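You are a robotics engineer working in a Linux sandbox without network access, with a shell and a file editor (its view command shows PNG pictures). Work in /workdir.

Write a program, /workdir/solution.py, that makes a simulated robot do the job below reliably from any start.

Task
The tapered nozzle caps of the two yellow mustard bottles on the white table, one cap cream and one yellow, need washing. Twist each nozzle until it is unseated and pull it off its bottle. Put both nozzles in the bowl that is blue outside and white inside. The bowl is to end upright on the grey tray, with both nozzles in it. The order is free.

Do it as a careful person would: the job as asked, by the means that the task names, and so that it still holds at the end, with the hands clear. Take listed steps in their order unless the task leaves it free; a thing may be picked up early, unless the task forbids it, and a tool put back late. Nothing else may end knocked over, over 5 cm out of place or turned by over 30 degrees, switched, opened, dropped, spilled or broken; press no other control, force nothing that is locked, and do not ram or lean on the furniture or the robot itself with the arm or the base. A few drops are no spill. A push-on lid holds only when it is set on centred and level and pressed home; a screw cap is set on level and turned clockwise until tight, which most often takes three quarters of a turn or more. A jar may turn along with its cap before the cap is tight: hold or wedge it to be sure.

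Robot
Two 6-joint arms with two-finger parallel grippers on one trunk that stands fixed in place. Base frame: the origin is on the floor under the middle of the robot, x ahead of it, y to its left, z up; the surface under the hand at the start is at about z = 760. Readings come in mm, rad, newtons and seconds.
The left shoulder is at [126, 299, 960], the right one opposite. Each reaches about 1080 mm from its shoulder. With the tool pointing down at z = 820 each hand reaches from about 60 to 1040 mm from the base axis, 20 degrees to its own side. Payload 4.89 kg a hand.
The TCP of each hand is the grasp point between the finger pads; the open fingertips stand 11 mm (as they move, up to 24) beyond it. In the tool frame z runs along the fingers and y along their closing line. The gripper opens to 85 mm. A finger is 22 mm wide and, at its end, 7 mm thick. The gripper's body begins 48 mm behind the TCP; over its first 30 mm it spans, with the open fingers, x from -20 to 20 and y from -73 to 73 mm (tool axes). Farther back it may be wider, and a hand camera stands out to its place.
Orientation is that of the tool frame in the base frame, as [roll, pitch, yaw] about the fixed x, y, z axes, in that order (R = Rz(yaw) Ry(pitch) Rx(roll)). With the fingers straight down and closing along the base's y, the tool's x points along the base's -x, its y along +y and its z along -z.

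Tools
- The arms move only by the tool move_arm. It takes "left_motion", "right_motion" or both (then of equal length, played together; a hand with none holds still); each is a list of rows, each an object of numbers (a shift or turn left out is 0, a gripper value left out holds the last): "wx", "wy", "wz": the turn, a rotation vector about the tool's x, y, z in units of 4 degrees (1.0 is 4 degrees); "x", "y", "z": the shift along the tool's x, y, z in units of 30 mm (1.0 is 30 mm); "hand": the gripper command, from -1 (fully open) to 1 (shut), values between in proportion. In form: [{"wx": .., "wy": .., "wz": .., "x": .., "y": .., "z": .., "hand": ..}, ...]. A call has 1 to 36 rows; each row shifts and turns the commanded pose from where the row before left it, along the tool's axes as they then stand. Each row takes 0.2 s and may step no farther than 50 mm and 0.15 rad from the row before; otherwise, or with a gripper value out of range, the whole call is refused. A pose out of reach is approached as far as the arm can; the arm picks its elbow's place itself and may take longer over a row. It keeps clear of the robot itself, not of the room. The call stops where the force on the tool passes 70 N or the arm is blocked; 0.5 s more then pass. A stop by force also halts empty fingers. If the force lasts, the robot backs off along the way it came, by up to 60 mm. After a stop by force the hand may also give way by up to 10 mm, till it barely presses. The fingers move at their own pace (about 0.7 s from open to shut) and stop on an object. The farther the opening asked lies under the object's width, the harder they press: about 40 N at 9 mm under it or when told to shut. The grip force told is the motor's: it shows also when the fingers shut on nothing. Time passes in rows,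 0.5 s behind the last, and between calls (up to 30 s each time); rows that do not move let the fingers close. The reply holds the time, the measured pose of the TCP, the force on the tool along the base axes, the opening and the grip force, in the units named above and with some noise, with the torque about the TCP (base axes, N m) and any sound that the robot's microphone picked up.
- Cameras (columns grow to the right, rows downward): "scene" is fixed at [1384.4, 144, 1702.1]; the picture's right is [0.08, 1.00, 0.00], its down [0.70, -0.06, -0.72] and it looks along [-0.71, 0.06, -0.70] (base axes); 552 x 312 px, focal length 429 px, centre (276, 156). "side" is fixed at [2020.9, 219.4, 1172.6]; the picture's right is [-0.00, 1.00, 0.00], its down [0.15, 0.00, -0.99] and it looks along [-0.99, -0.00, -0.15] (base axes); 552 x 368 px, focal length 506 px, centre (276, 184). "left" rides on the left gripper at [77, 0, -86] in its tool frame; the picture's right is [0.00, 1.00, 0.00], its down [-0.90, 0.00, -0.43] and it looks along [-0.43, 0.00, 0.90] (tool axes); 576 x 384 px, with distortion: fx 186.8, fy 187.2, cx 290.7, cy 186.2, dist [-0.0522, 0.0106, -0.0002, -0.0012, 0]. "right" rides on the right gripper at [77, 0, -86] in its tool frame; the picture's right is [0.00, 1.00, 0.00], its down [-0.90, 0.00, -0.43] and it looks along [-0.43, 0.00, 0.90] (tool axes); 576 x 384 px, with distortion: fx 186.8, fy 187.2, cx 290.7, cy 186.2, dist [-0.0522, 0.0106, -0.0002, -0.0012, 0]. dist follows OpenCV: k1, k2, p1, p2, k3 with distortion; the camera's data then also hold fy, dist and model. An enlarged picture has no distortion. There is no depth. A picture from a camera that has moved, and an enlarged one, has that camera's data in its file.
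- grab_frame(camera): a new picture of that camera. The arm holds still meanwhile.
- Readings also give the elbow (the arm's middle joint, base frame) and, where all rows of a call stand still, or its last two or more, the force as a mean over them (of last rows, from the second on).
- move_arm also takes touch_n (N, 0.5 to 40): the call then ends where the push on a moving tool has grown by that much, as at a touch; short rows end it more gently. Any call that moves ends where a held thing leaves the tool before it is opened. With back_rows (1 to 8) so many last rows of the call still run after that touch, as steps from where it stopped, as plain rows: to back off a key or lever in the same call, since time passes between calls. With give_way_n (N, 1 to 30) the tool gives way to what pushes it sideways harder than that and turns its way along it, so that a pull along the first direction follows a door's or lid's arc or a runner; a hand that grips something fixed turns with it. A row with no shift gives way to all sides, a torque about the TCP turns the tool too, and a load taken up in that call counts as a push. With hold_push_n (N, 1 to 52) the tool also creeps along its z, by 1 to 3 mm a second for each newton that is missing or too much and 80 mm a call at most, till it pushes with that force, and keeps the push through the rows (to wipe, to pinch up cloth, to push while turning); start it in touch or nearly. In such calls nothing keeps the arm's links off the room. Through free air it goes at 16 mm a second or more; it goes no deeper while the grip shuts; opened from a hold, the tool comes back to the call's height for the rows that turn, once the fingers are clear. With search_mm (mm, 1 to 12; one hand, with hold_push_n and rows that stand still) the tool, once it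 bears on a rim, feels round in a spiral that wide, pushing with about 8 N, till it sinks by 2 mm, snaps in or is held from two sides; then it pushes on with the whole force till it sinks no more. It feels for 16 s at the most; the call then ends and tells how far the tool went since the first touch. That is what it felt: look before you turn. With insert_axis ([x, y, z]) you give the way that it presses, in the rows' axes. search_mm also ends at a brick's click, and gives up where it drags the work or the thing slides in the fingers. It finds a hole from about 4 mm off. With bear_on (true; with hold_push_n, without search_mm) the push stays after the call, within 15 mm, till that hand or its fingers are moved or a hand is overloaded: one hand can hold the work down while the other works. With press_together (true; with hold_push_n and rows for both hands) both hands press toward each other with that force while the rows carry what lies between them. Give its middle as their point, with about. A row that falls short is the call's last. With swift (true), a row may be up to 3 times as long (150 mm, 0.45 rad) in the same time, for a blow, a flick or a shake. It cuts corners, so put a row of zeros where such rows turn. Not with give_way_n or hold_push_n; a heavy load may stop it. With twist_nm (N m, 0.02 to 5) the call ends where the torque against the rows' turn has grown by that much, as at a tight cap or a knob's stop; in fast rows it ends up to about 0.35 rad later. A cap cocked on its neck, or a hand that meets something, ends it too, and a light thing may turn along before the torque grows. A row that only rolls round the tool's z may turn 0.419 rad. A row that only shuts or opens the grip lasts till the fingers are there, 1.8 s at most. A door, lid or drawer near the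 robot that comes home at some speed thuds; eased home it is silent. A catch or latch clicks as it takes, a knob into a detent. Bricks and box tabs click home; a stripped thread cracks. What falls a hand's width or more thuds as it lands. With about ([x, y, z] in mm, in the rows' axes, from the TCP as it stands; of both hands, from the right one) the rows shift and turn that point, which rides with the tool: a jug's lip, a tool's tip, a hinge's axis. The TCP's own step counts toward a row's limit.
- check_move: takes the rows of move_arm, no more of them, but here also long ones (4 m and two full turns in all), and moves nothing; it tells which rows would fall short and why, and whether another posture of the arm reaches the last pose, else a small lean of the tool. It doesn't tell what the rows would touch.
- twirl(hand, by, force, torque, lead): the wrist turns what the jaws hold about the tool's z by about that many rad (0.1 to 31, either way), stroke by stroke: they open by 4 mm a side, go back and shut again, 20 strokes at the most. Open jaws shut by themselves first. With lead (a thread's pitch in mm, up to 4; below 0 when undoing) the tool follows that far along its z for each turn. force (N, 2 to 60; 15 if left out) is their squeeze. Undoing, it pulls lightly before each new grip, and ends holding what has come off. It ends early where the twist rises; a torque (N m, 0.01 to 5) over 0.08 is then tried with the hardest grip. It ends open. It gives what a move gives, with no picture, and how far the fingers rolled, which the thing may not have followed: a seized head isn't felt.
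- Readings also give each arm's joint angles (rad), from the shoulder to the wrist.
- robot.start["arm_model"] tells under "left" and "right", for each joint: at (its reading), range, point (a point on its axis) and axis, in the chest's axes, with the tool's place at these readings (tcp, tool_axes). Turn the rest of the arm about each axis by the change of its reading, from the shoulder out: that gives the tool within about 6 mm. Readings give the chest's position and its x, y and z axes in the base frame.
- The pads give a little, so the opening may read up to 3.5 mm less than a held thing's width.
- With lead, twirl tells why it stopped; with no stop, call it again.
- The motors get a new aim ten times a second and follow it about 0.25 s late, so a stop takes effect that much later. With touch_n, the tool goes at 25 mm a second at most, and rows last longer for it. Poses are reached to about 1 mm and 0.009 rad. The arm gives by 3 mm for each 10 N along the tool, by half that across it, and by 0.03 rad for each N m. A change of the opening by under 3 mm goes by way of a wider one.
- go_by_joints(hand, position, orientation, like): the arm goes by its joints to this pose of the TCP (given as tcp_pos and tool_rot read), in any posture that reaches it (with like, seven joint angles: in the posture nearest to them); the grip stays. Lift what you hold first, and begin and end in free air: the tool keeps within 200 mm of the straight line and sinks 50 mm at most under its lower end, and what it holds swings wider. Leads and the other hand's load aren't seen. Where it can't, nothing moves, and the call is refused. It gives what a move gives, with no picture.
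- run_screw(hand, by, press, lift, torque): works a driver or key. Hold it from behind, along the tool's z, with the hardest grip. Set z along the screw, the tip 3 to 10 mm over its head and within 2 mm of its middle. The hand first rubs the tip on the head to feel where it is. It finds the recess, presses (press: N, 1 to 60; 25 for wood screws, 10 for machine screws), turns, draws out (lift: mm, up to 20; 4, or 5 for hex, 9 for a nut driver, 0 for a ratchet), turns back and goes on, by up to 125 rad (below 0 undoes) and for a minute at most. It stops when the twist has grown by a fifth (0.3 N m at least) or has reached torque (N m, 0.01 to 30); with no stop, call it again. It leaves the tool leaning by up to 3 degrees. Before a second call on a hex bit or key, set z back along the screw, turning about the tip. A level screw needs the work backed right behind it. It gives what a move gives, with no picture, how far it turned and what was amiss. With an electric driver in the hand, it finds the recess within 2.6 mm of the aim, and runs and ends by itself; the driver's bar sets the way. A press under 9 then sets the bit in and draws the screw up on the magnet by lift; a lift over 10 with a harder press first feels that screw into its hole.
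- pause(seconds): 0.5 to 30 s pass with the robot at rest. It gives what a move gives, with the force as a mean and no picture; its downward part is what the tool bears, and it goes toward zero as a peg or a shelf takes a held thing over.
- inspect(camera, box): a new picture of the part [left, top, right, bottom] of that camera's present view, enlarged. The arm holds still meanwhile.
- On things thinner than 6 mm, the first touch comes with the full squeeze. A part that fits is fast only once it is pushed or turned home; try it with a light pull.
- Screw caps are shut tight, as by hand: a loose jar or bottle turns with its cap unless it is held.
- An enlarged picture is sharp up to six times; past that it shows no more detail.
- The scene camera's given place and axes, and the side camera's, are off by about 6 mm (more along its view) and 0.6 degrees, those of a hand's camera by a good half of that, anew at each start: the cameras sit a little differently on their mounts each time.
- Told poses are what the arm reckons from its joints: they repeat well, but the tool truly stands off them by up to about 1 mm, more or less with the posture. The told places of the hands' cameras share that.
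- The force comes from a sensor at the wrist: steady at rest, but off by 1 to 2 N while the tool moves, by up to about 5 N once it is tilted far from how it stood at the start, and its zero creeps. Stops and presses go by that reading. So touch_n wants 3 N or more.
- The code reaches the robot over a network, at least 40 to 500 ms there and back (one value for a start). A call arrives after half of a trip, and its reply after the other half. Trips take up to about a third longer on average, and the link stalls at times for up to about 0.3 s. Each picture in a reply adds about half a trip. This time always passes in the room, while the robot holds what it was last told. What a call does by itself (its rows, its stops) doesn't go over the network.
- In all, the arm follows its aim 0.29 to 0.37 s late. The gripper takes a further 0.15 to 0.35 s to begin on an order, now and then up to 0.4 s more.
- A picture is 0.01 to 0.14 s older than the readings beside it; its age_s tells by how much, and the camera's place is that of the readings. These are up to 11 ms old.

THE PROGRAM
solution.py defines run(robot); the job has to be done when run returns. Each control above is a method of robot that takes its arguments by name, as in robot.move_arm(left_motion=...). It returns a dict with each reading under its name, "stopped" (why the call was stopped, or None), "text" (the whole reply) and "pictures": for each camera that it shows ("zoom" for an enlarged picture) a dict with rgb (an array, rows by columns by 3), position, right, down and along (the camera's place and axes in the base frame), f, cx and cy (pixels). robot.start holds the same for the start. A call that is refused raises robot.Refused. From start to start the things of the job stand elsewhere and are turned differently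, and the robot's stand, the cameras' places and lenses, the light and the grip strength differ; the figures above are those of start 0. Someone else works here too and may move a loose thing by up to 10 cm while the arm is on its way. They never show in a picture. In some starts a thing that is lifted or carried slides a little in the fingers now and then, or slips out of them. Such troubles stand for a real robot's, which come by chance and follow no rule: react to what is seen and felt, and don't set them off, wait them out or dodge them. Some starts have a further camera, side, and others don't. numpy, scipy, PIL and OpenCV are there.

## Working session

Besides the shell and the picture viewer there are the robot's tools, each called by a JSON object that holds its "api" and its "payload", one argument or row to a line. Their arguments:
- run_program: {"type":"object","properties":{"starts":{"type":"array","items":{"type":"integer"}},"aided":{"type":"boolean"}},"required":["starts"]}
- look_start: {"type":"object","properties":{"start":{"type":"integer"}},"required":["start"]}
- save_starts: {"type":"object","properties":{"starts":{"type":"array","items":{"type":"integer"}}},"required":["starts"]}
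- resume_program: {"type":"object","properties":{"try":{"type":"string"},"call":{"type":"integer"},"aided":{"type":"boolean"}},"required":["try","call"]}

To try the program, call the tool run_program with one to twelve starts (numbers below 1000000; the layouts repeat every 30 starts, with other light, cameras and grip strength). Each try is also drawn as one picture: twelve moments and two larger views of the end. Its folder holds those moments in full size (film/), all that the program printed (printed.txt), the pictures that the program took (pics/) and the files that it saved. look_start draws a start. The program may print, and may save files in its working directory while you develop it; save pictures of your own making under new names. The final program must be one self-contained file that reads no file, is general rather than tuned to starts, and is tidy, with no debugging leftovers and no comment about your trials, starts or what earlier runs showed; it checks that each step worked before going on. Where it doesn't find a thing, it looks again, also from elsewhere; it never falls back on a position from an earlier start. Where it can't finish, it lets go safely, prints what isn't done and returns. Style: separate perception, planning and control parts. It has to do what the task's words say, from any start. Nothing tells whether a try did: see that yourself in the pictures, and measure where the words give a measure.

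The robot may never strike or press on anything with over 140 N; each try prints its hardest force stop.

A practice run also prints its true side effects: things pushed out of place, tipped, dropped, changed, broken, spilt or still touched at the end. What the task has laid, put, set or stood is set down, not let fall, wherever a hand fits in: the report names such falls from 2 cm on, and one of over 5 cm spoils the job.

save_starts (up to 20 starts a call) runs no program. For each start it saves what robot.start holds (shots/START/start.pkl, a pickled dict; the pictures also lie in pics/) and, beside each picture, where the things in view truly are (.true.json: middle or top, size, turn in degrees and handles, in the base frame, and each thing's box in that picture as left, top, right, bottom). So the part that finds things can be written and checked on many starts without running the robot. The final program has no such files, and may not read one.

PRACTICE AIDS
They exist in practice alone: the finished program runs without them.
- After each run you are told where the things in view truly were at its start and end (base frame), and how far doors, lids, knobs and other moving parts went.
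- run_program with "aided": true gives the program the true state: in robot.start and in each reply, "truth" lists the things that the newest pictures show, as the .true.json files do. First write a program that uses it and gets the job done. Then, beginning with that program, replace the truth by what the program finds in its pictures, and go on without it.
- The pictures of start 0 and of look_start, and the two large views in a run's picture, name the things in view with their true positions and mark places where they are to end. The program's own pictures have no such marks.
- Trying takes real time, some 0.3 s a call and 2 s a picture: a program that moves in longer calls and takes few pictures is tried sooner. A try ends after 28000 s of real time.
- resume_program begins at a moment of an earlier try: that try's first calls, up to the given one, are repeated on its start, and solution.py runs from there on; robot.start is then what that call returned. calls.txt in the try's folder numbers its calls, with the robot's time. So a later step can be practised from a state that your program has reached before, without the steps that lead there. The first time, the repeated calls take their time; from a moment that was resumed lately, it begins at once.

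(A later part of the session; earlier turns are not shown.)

View /tmp/t.png

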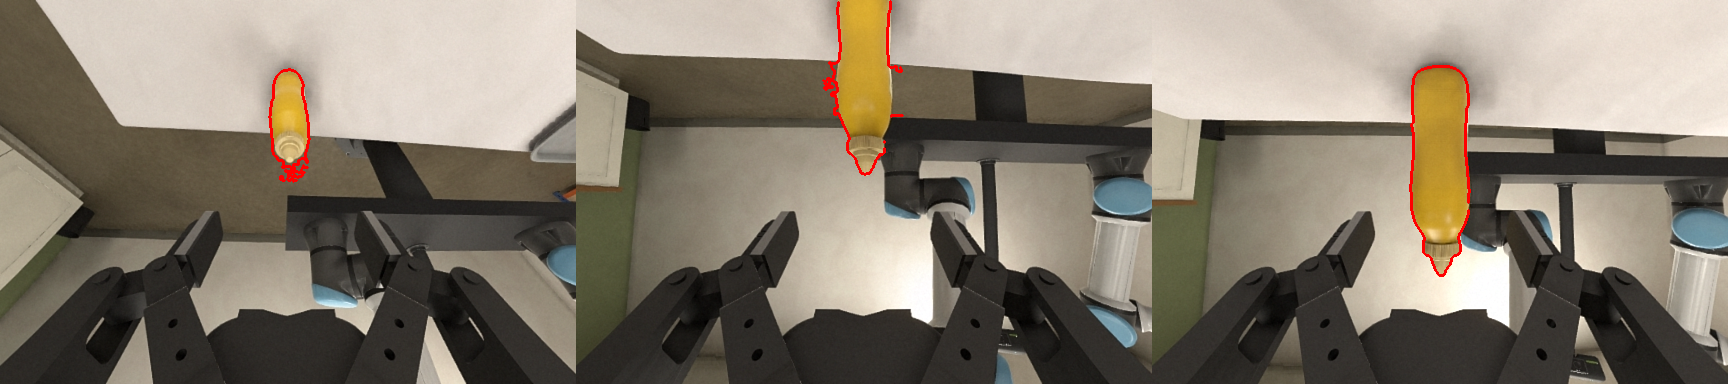

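```bash
cd /workdir/dev; wc -l src/*.py; cat build.sh; cat src/a_geometry.py src/b_things.py
```

```text
   95 src/a_geometry.py
   94 src/b_things.py
  385 src/c_perception.py
  498 src/d_planning.py
  136 src/e_control.py
  552 src/f_job.py
   35 src/y_fault.py
   57 src/z_debug.py
 1852 total
#!/bin/bash
cd /workdir; cat dev/src/[a-f]_*.py > solution.py
[ -n "$2" ] && sed "s/FAULTS_HERE/'$2'.split(',')/; s/SEED_HERE/${3:-0}/" dev/src/y_fault.py >> solution.py
[ "$1" = dbg ] && cat dev/src/z_debug.py >> solution.py
python3 -m py_compile solution.py && wc -l solution.py
import collections
import functools
import math
from dataclasses import dataclass, replace
from itertools import chain, islice

import cv2
import numpy as np
from scipy.optimize import least_squares
from scipy.spatial.transform import Rotation

# ======================================================================================
# Geometry
# ======================================================================================

UP = np.array([0.0, 0.0, 1.0])
rad = math.radians


def norm(v):
    return float(np.linalg.norm(v))


def wrap(angle, period=2 * math.pi):
    return (angle + period / 2) % period - period / 2


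def heading(angle):
    return np.array([math.cos(angle), math.sin(angle), 0.0])


def bearing(v):
    return math.atan2(v[1], v[0])


def at_height(p, z):
    return np.array([p[0], p[1], z], float)


def flat_distance(p, q):
    return math.hypot(p[0] - q[0], p[1] - q[1])


def rot_x(a):
    c, s = math.cos(a), math.sin(a)
    return np.array([[1, 0, 0], [0, c, -s], [0, s, c]])


def rot_y(a):
    c, s = math.cos(a), math.sin(a)
    return np.array([[c, 0, s], [0, 1, 0], [-s, 0, c]])


def rot_z(a):
    c, s = math.cos(a), math.sin(a)
    return np.array([[c, -s, 0], [s, c, 0], [0, 0, 1]])


def from_rotvec(v):
    return cv2.Rodrigues(np.asarray(v, float))[0]


def to_rotvec(matrix):
    return Rotation.from_matrix(matrix).as_rotvec()


def tool_axes(azimuth, pitch=math.pi / 2):
    """Tool pointing `pitch` below the horizontal toward `azimuth`, closing level, camera underneath."""
    return rot_z(azimuth) @ rot_y(math.pi / 2 + pitch)


@dataclass(frozen=True, eq=False)
class Pose:
    p: np.ndarray
    axes: np.ndarray

    def shifted(self, by):
        return Pose(self.p + by, self.axes)

    def backed(self, distance):
        return self.shifted(-distance * self.axes[:, 2])

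    def gap(self, other):
        """Distance and angle to another pose."""
        return norm(other.p - self.p), norm(to_rotvec(self.axes.T @ other.axes))

    def toward(self, other, share):
        turn = to_rotvec(self.axes.T @ other.axes)
        return Pose(self.p + share * (other.p - self.p), self.axes @ from_rotvec(share * turn))

    def line_to(self, other, step, turn):
        """Evenly spaced poses on the straight way to `other`, without this one."""
        distance, angle = self.gap(other)
        n = max(1, math.ceil(distance / step), math.ceil(angle / turn))
        return [self.toward(other, (i + 1) / n) for i in range(n)]


# ======================================================================================
# The things of the job (mm)
# ======================================================================================

TABLE_Z = 761.0
TABLE_AREA = ((250.0, 1250.0), (-750.0, 1000.0))    # where things are looked for

# Bottle: a rounded-rectangle section whose half width and half thickness vary with height.
BOTTLE_LEVELS = [0, 4, 12, 35, 60, 85, 105, 120, 132, 141, 148, 151]
BOTTLE_HALF_WIDTH = [41, 45, 45.7, 44.2, 41, 43.6, 45.4, 43.8, 38.6, 27.6, 16.1, 14]
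BOTTLE_HALF_THICKNESS = [23, 26.1, 26.5, 26, 24.1, 25.8, 26.8, 25.9, 23.5, 18.4, 15, 14]
BOTTLE_SQUARENESS = 2.75
BOTTLE_HEIGHT = 160.0
BOTTLE_THICKNESS = 54.0
BOTTLE_WEIGHT = 4.5             # newtons

# Cap: a ribbed collar under a tapered nozzle.
CAP_LEVELS = [0, 11, 11.5, 15, 16, 21, 35]
CAP_RADII = [18.5, 18.5, 15, 12.6, 10.7, 10, 3.3]
CAP_HEIGHT = 34.5
CAP_WIDTH = 37.0
CAP_SEAT = 151.0                # the collar's lower edge above the bottle's foot
THREAD_PITCH = 3.3

BOWL_RADIUS = 74.0
BOWL_HEIGHT = 68.0
BOWL_FLOOR = 8.0

TRAY_HALF = (180.0, 135.0)
TRAY_CORNER = 45.0
TRAY_RIM = 22.0
TRAY_FLOOR = 4.0


@dataclass(frozen=True, eq=False)
class Bottle:
    foot: np.ndarray
    yaw: float                  # direction of its width
    capped: bool = True


@dataclass(frozen=True, eq=False)
class Cap:
    base: np.ndarray            # middle of the collar's open end
    axis: np.ndarray            # toward the nozzle's tip
    floor: float                # height of what it lies on

    @classmethod
    def resting(cls, place, azimuth, slope, floor):
        """A cap with its collar over a place, its axis pointing so, and its lowest point on the floor."""
        axis = math.cos(slope) * heading(azimuth) + math.sin(slope) * UP
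        height = np.max(np.multiply(CAP_RADII, abs(math.cos(slope))) - np.multiply(CAP_LEVELS, math.sin(slope)))
        return cls(at_height(place - 10 * axis[:2], floor + height), axis, floor)

    def surface(self):
        level = heading(bearing(self.axis) + math.pi / 2)
        ring = np.array([from_rotvec(angle * self.axis) @ level for angle in np.arange(48) * math.pi / 24])
        return np.vstack([self.base + height * self.axis + radius * ring for height, radius in zip(CAP_LEVELS, CAP_RADII)])


@dataclass(frozen=True, eq=False)
class Tray:
    middle: np.ndarray
    yaw: float                  # direction of its length

    def inset(self, point):
        """How far inside the tray's outline a point lies; negative outside."""
        local = np.abs((np.asarray(point) - self.middle) @ rot_z(self.yaw))[..., :2]
        over = local - np.array(TRAY_HALF) + TRAY_CORNER
        return TRAY_CORNER - np.linalg.norm(np.maximum(over, 0), axis=-1) - np.minimum(over.max(axis=-1), 0)


def cap_distance(height, radius):
    """Rough signed distance to the cap, from cylinder coordinates about its base."""
    side = radius - np.interp(height, CAP_LEVELS, CAP_RADII)
    return np.maximum(side, np.maximum(-height, height - CAP_HEIGHT))


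def bottle_distance(points, capped):
    """Rough signed distance to the bottle, from points in its own frame."""
    u, v, z = np.abs(points[..., 0]) + 1e-6, np.abs(points[..., 1]) + 1e-6, points[..., 2]
    n = BOTTLE_SQUARENESS
    reach = ((u / np.interp(z, BOTTLE_LEVELS, BOTTLE_HALF_WIDTH)) ** n
             + (v / np.interp(z, BOTTLE_LEVELS, BOTTLE_HALF_THICKNESS)) ** n) ** (1 / n)
    radius = np.hypot(u, v)
    body = np.maximum(radius * (1 - 1 / reach), np.maximum(-z, z - BOTTLE_HEIGHT))
    return np.minimum(body, cap_distance(z - CAP_SEAT, radius)) if capped else body


def over_table(point):
    (x0, x1), (y0, y1) = TABLE_AREA
    return (point[..., 0] > x0) & (point[..., 0] < x1) & (point[..., 1] > y0) & (point[..., 1] < y1)
```

```bash
cd /workdir/dev; cat src/c_perception.py
```

```text
# ======================================================================================
# Perception: pictures in, poses out
# ======================================================================================

DARK = 0.25                     # brightness, as a share of the table's, of the robot and the markers
YELLOW, CREAM = 0.45, 0.2       # least saturation of the bottles, and of the paler cap
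MOUNT_ERROR = 4.0               # how far a camera may sit from its told place


def saturation(colour):
    """How far a colour is from grey toward yellow, 0 to 1."""
    return ((colour[..., 0] + colour[..., 1]) / 2 - colour[..., 2]) / np.maximum(colour[..., 0], 0.1)


class Picture:
    """A camera picture, with its colours scaled so that the table is (1, 1, 1)."""

    def __init__(self, data):
        self.origin = np.array(data["position"], float)
        self.axes = np.column_stack([data["right"], data["down"], data["along"]]).astype(float)
        self.focal = np.array([data["f"], data.get("fy", data["f"])], float)
        self.centre = np.array([data["cx"], data["cy"]], float) - 0.5
        self.distortion = np.array(data.get("dist", np.zeros(5)), float)
        rgb = np.asarray(data["rgb"], np.float32)
        self.size = np.array(rgb.shape[1::-1])
        self.colour = rgb / self._table_colour(rgb)

    def _table_colour(self, rgb):
        rows, cols = np.mgrid[0:rgb.shape[0]:5, 0:rgb.shape[1]:5].reshape(2, -1)
        pixels = rgb[rows, cols]
        pale = pixels.min(axis=1) > 0.7 * pixels.max(axis=1)
        chosen = pale & over_table(self.on_level(np.column_stack([cols, rows]), TABLE_Z))
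        pixels = pixels[chosen] if chosen.sum() > 100 else pixels
        level = pixels.sum(axis=1)
        low, high = np.percentile(level, [78, 95])
        return np.maximum(np.median(pixels[(level >= low) & (level <= high)], axis=0), 1.0)

    def rays(self, pixels):
        matrix = np.array([[self.focal[0], 0, self.centre[0]], [0, self.focal[1], self.centre[1]], [0, 0, 1]])
        flat = cv2.undistortPoints(np.asarray(pixels, float).reshape(-1, 1, 2), matrix, self.distortion)
        rays = np.column_stack([flat[:, 0], np.ones(len(flat))]) @ self.axes.T
        return rays / np.linalg.norm(rays, axis=1, keepdims=True)

    def on_level(self, pixels, z):
        """Where the pixels' rays meet a level plane; very far off if they don't."""
        rays = self.rays(pixels)
        reach = (z - self.origin[2]) / np.minimum(rays[:, 2], -1e-6)
        return self.origin + np.where(reach > 0, reach, 1e9)[:, None] * rays

    def project(self, points):
        """Pixels of points, and which of them lie in the picture."""
        local = (np.asarray(points, float) - self.origin) @ self.axes
        flat = local[..., :2] / np.maximum(local[..., 2:], 1e-3)
        r2 = (flat ** 2).sum(axis=-1, keepdims=True)
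        k1, k2 = self.distortion[:2]
        pixels = flat * (1 + k1 * r2 + k2 * r2 ** 2) * self.focal + self.centre
        seen = (local[..., 2] > 1) & (pixels >= 0).all(axis=-1) & (pixels <= self.size - 1).all(axis=-1)
        return pixels, seen

    def top_view(self, middle, half, step):
        """The picture redrawn on the level plane through `middle`: points, colours, validity."""
        offsets = np.arange(-round(half / step), round(half / step) + 1) * step
        dx, dy = np.meshgrid(offsets, offsets)
        points = middle + np.dstack([dx, dy, np.zeros_like(dx)])
        pixels, seen = self.project(points)
        pixels = np.clip(pixels, -1, 1e4).astype(np.float32)
        colour = cv2.remap(self.colour, pixels, None, cv2.INTER_LINEAR, borderMode=cv2.BORDER_REPLICATE)
        return points, colour, seen

    def colours_at(self, points):
        """Colours at those of the points that lie in the picture."""
        pixels, seen = self.project(points)
        cols, rows = np.round(pixels[seen]).astype(int).T
        return self.colour[rows, cols]

    def grain(self, point):
        """Size of a pixel at a point."""
        return float((point - self.origin) @ self.axes[:, 2]) / self.focal[0]


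@dataclass(frozen=True, eq=False)
class Outline:
    """Points on the edge of something yellow or cream, as rays from the camera."""
    picture: Picture
    rays: np.ndarray

    def thinned(self, count=80):
        return Outline(self.picture, self.rays[::max(1, len(self.rays) // count)])

    def clear_of_bowl(self, foot):
        """Without the edges that the bowl's rim may have made."""
        origin = self.picture.origin
        crossings = origin + (foot[2] + BOWL_HEIGHT - origin[2]) / self.rays[:, 2:] * self.rays
        return Outline(self.picture, self.rays[np.linalg.norm((crossings - foot)[:, :2], axis=1) > BOWL_RADIUS + 6])


@dataclass(frozen=True, eq=False)
class Patch:
    outline: Outline
    pixel: np.ndarray           # its middle
    area: float                 # in pixels


@functools.lru_cache(maxsize=8)
def yellow_patches(picture, least_saturation):
    """The yellow patches of a picture. Edges that border on dark things are left out of their outlines."""
    scale = 2
    colour = cv2.resize(cv2.GaussianBlur(picture.colour, (0, 0), 0.5), None, fx=scale, fy=scale)
    red, green, blue = cv2.split(colour)
    yellow = (red + green) / 2 - blue
    nearby = np.ones((4 * scale + 1,) * 2)
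    mask = ((yellow > 0.1) & (yellow > least_saturation * red) & (yellow > 0.42 * cv2.dilate(yellow, nearby))
            & (green > 0.7 * red) & (green < 1.1 * red))
    mask = cv2.morphologyEx(mask.astype(np.uint8), cv2.MORPH_OPEN, np.ones((3, 3)))
    mask = cv2.morphologyEx(mask, cv2.MORPH_CLOSE, np.ones((5, 5)))
    hidden = cv2.erode(colour.max(axis=2), nearby) < 0.7 * DARK
    hidden[:3], hidden[-3:], hidden[:, :3], hidden[:, -3:] = True, True, True, True
    patches = []
    for contour in cv2.findContours(mask, cv2.RETR_EXTERNAL, cv2.CHAIN_APPROX_NONE)[0]:
        moments = cv2.moments(contour)
        edge = contour[::scale, 0]
        edge = edge[~hidden[edge[:, 1], edge[:, 0]]]
        if moments["m00"] >= 12 * scale ** 2 and len(edge) >= 6:
            middle = np.array([moments["m10"], moments["m01"]]) / moments["m00"]
            patches.append(Patch(Outline(picture, picture.rays((edge + 0.5) / scale - 0.5)),
                                 (middle + 0.5) / scale - 0.5, moments["m00"] / scale ** 2))
    return patches


def ray_points(origin, rays, middle, half, step):
    """Points along each ray, around its nearest approach to `middle`."""
    reach = (rays @ (middle - origin))[:, None] + np.arange(-half, half + step, step)
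    return origin + reach[..., None] * rays[:, None]


def bottle_misfit(outline, bottle, shift=np.zeros(3), step=2.5):
    """By how much each ray of an outline misses (+) or cuts (-) the bottle."""
    picture = outline.picture
    points = ray_points(picture.origin + picture.axes @ shift, outline.rays, bottle.foot + 93 * UP, 100, step)
    return bottle_distance((points - bottle.foot) @ rot_z(bottle.yaw), bottle.capped).min(axis=1)


def softened(errors, width):
    """Residuals whose squares level off beyond a width, so that stray points count for little."""
    return np.sign(errors) * np.sqrt(np.log1p((errors / width) ** 2)) * width


def fit_bottle(outlines, guess, step=2.5):
    """Fit an upright bottle to outlines from one camera, along with that camera's mounting error.

    Returns the bottle and the share of the outlines that it explains.
    """
    outlines = [outline.thinned() for outline in outlines]
    slack = [0.6 + 0.5 * outline.picture.grain(guess.foot + 93 * UP) for outline in outlines]

    def unpack(x):
        return replace(guess, foot=at_height(x[:2], TABLE_Z), yaw=x[2] / 40)

    def misfit(x):
        return np.concatenate([bottle_misfit(o, unpack(x), x[3:], step) / s for o, s in zip(outlines, slack)])

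    def residuals(x, width):
        return np.concatenate([softened(misfit(x), width), x[3:] / MOUNT_ERROR])

    x = np.array([guess.foot[0], guess.foot[1], 40 * guess.yaw, 0, 0, 0])
    for width in (8.0, 1.0):
        x = least_squares(residuals, x, args=(width,), max_nfev=14, xtol=1e-5, ftol=1e-3).x
    return unpack(x), float(np.mean(np.abs(misfit(x)) < 1.6))


def bottle_coverage(picture, bottle):
    """Share of the bottle's body that is yellow in the picture, of what is in view and not behind the robot."""
    across, height = np.meshgrid(np.linspace(-36, 36, 7), np.linspace(10, 130, 13))
    points = bottle.foot + across[..., None] * heading(bottle.yaw) + height[..., None] * UP
    colour = picture.colours_at(points.reshape(-1, 3))
    colour = colour[colour.max(axis=1) > DARK]
    return float(np.mean(saturation(colour) > YELLOW)) if len(colour) > 0.25 * across.size else 0.0


def edges_near(picture, bottle, band):
    """The yellow and cream edges within a band round a bottle's silhouette."""
    rays = np.vstack([patch.outline.rays for patch in yellow_patches(picture, CREAM)] + [np.empty((0, 3))])
    rays = rays[np.linalg.norm(np.cross(rays, bottle.foot + 93 * UP - picture.origin), axis=1) < 120]
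    return Outline(picture, rays[np.abs(bottle_misfit(Outline(picture, rays), bottle)) < band])


def trace_bottle(pictures, bottle):
    """Refit a bottle to the edges near its expected silhouette in one camera's pictures.

    Returns None if the pictures don't bear it out.
    """
    for band in (14.0, 8.0):
        outlines = [edges_near(picture, bottle, band) for picture in pictures]
        lengths = [len(o.rays) * o.picture.grain(bottle.foot + 93 * UP) for o in outlines]
        if min(lengths) < 50 or sum(lengths) < 130:
            return None
        bottle, quality = fit_bottle(outlines, bottle)
    return bottle if quality > 0.5 and max(bottle_coverage(picture, bottle) for picture in pictures) > 0.45 else None


def find_bottles(picture, capped=True):
    """The upright bottles anywhere on the table in a picture."""
    found = []
    for patch in sorted(yellow_patches(picture, YELLOW), key=lambda patch: -patch.area):
        middle = picture.on_level(patch.pixel, TABLE_Z + 85)[0]
        if over_table(middle) and 1500 < patch.area * picture.grain(middle) ** 2 < 40000:
            sight = bearing(middle - picture.origin)
            fits = [fit_bottle([patch.outline], Bottle(at_height(middle, TABLE_Z), sight + rad(turn), capped), 5.0)[0]
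                    for turn in (15, 65, 115, 165)]
            best = min(fits, key=lambda fit: np.minimum(np.abs(bottle_misfit(patch.outline, fit)), 5).mean())
            bottle = trace_bottle([picture], best)
            if bottle and all(flat_distance(bottle.foot, other.foot) > 50 for other in found):
                found.append(bottle)
    return found


def neck_darkness(picture, bottle):
    """Share of dark at the mouth of a bottle seen from above: high when it is open, nothing under a cap."""
    _, colour, seen = picture.top_view(bottle.foot + BOTTLE_HEIGHT * UP, 18, 1.5)
    return float(np.mean(seen & (colour.max(axis=2) < 0.33)))


def find_rim(picture, near, within):
    """The bowl's foot, from the circle of its rim, within reach of `near`; with a score up to 1."""
    step = 1.5
    radii = BOWL_RADIUS + np.arange(-4.5, 4.6, 1.5)
    border = math.ceil(radii[-1] / step) + 1
    points, colour, seen = picture.top_view(near + BOWL_HEIGHT * UP, within + border * step, step)
    colour = cv2.GaussianBlur(colour, (0, 0), 0.8)
    gx, gy = (cv2.Sobel(colour, cv2.CV_32F, *order, scale=1 / (8 * step)) for order in ((1, 0), (0, 1)))
    xx, xy, yy = (gx * gx).sum(axis=2), (gx * gy).sum(axis=2), (gy * gy).sum(axis=2)
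    usable = cv2.erode((seen & (colour.max(axis=2) > 0.7 * DARK)).astype(np.uint8), np.ones((5, 5)))
    strength = np.sqrt(xx + yy)
    strength = usable * strength / (strength + 0.012 / max(1.0, picture.grain(near) / step))
    size = len(points) - 2 * border
    votes = np.zeros((len(radii), size, size), np.float32)
    counts = np.zeros((size, size), np.float32)
    angles = np.linspace(0, 2 * math.pi, 90, endpoint=False)

    def window(image, radius, c, s):
        col, row = border + round(radius * c / step), border + round(radius * s / step)
        return image[row:row + size, col:col + size]

    for c, s in zip(np.cos(angles), np.sin(angles)):
        radial = strength * ((c * c * xx + 2 * c * s * xy + s * s * yy) / (xx + yy + 1e-12)) ** 6
        counts += window(usable, BOWL_RADIUS, c, s)
        for k, radius in enumerate(radii):
            votes[k] += window(radial, radius, c, s)
    votes /= np.maximum(counts, 0.7 * len(angles))
    k, row, col = np.unravel_index(votes.argmax(), votes.shape)
    return at_height(points[row + border, col + border], near[2]), float(votes[k, row, col])


def bowl_near(picture, near, within):
    """The foot of an upright bowl, white inside, within reach of `near`; or None."""
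    foot, score = find_rim(picture, near, within)
    _, inside, seen = picture.top_view(foot + BOWL_HEIGHT * UP, 48, 4)
    inside = inside[seen & (inside.max(axis=2) > DARK)]
    if score > 0.48 and len(inside) > 150 and np.mean(inside.min(axis=1) > 0.42) > 0.5:
        return foot
    return None


def find_bowl(picture):
    """The foot of the bowl that is blue outside and white inside, anywhere in a picture; or None."""
    red, green, blue = cv2.split(cv2.GaussianBlur(picture.colour, (0, 0), 0.6))
    mask = (blue - red > 0.05) & (red < 0.88 * blue) & (blue - green > 0.8 * (green - red))
    count, _, stats, middles = cv2.connectedComponentsWithStats(mask.astype(np.uint8))
    patches = picture.on_level(middles, TABLE_Z + 0.8 * BOWL_HEIGHT)
    order = [i for i in np.argsort(-stats[:, cv2.CC_STAT_AREA]) if i > 0 and over_table(patches[i])]
    for index in order[:12]:
        foot = bowl_near(picture, at_height(patches[index], TABLE_Z), 100)
        if foot is not None and flat_distance(foot, patches[index]) < 105:
            return foot
    return None


def match_tray(picture, near, within, step, yaws, white_from, bowl):
    """The best place for a grey rounded rectangle with white round it, and its score."""
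    border = math.ceil(250 / step)
    points, colour, seen = picture.top_view(at_height(near, TABLE_Z + TRAY_RIM), within + border * step, step)
    if bowl is not None:
        for height in (20, BOWL_HEIGHT):
            share = (picture.origin[2] - bowl[2] - height) / (picture.origin[2] - points[0, 0, 2])
            crossing = picture.origin + share * (points - picture.origin)
            seen &= np.linalg.norm((crossing - bowl)[..., :2], axis=2) > BOWL_RADIUS + 10
    level, tint = colour.mean(axis=2), np.ptp(colour, axis=2)
    grey = (seen & (level > 0.33) & (level < white_from) & (tint < 0.16 * level)).astype(np.float32)
    white = (seen & (level >= white_from) & (tint < 0.2)).astype(np.float32)
    floor = (seen & (level > 0.2) & (tint > 0.2 * level)).astype(np.float32)
    offsets = points[:2 * border + 1, :2 * border + 1] - points[border, border]
    matches = []
    for yaw in yaws:
        inset = Tray(np.zeros(3), yaw).inset(offsets)
        inner, ring = (inset > 0).astype(np.float32), ((inset < 0) & (inset > -35)).astype(np.float32)
        score = (cv2.matchTemplate(grey - white - floor, inner / inner.sum(), cv2.TM_CCORR)
                 + cv2.matchTemplate(white - grey, 0.5 * ring / ring.sum(), cv2.TM_CCORR))
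        score[~over_table(points[border:-border, border:-border])] = -1
        row, col = np.unravel_index(score.argmax(), score.shape)
        matches.append((float(score[row, col]), Tray(at_height(points[row + border, col + border], TABLE_Z), yaw)))
    return max(matches, key=lambda match: match[0])


def find_tray(picture, near=None, within=None, bowl=None):
    """The grey tray, anywhere or within reach of `near`, with the bowl possibly in front; or None."""
    if near is None:
        (x0, x1), (y0, y1) = TABLE_AREA
        near, within = np.array([(x0 + x1) / 2, (y0 + y1) / 2, TABLE_Z]), (y1 - y0) / 2
    matches = []
    for white_from in (0.7, 0.78, 0.88):
        _, rough = match_tray(picture, near, within, 10.0, np.radians(np.arange(0, 180, 7.5)), white_from, bowl)
        yaws = rough.yaw + np.radians(np.arange(-6, 6.1, 1.5))
        matches.append(match_tray(picture, rough.middle, 24, 3.0, yaws, white_from, bowl))
    score, tray = max(matches, key=lambda match: match[0])
    return tray if score > (0.7 if bowl is None else 0.5) else None


def caps_in(picture, foot):
    """Where the yellow and the cream cap lie in a bowl seen from above, as offsets from its middle."""
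    def disk(radius):
        return cv2.getStructuringElement(cv2.MORPH_ELLIPSE, (2 * radius + 1,) * 2)

    points, colour, seen = picture.top_view(foot + 24 * UP, 62, 1.0)
    offsets = points - foot - 24 * UP
    inside = seen & (np.linalg.norm(offsets, axis=2) < 60) & (colour.max(axis=2) > DARK)
    if not inside.any():
        return []
    tint = saturation(cv2.GaussianBlur(colour, (0, 0), 1.5)) * inside
    yellow = cv2.morphologyEx((tint > 0.56).astype(np.uint8), cv2.MORPH_OPEN, disk(6))
    cream = (tint > np.median(tint[inside]) + 0.11) & (cv2.dilate(yellow, disk(6)) == 0)
    cream = cv2.morphologyEx(cream.astype(np.uint8), cv2.MORPH_OPEN, disk(6))
    return [offsets[mask > 0].mean(axis=0) for mask in (yellow, cream) if mask.sum() > 220]


def cap_patches(picture):
    """Yellow or cream patches of a cap's size, each with its place on the table."""
    for patch in yellow_patches(picture, CREAM):
        spot = picture.on_level(patch.pixel, TABLE_Z + 16)[0]
        if over_table(spot):
            sight = spot - picture.origin
            area = patch.area * picture.grain(spot) ** 2 * (sight @ picture.axes[:, 2]) / norm(sight)
            extent = np.linalg.norm(np.cross(patch.outline.rays, sight), axis=1).max()
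            around = picture.colours_at([spot + 45 * heading(angle) - 14 * UP for angle in np.arange(16) * math.pi / 8])
            if 380 < area < 2200 and extent < 38 and np.sum((saturation(around) < 0.15) & (around.max(axis=1) > 0.4)) > 4:
                yield patch, spot


def in_line_with(picture, pixel, bottles, bowl):
    """Whether a pixel shows one of the bottles, or the inside of the bowl."""
    sight = Outline(picture, picture.rays(pixel))
    return (flat_distance(picture.on_level(pixel, bowl[2] + BOWL_HEIGHT)[0], bowl) < BOWL_RADIUS - 5
            or any(bottle_misfit(sight, bottle)[0] < 6 for bottle in bottles))


def cap_misfit(outline, cap, shift):
    """By how much each ray of an outline misses (+) or cuts (-) a loose cap."""
    picture = outline.picture
    points = ray_points(picture.origin + picture.axes @ shift, outline.rays, cap.base + 12 * cap.axis, 27, 1.0) - cap.base
    return cap_distance(points @ cap.axis, np.linalg.norm(np.cross(points, cap.axis), axis=2)).min(axis=1)


def fit_cap(outlines, spot, floor):
    """Fit a cap that touches a level floor to outlines from one camera; None if they show something else."""
    outlines = [outline.thinned(50) for outline in outlines]

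    def unpack(x):
        return Cap.resting(x[:2], x[2] / 20, x[3] / 20, floor)

    def misfit(x):
        return np.concatenate([cap_misfit(outline, unpack(x), x[4:]) for outline in outlines])

    def residuals(x):
        cap = unpack(x)
        raised = cap.base[2] + 10 * cap.axis[2] - floor - 8      # in doubt, it rests low
        return np.concatenate([softened(misfit(x), 3.0), x[4:] / MOUNT_ERROR, [0.55 * raised]])

    def slopes(x):
        return np.column_stack([residuals(x + step) - residuals(x - step) for step in 0.5 * np.eye(len(x))])

    seeds = [(0, 80)] + [(azimuth, slope) for slope in (-30, 30) for azimuth in range(0, 360, 72)]
    fits = [least_squares(residuals, [*spot[:2], *20 * np.radians(seed), 0, 0, 0], slopes, max_nfev=15, ftol=1e-2) for seed in seeds]
    best = min(fits, key=lambda fit: fit.cost).x
    return unpack(best) if np.mean(np.abs(misfit(best)) < 3) > 0.7 else None
```

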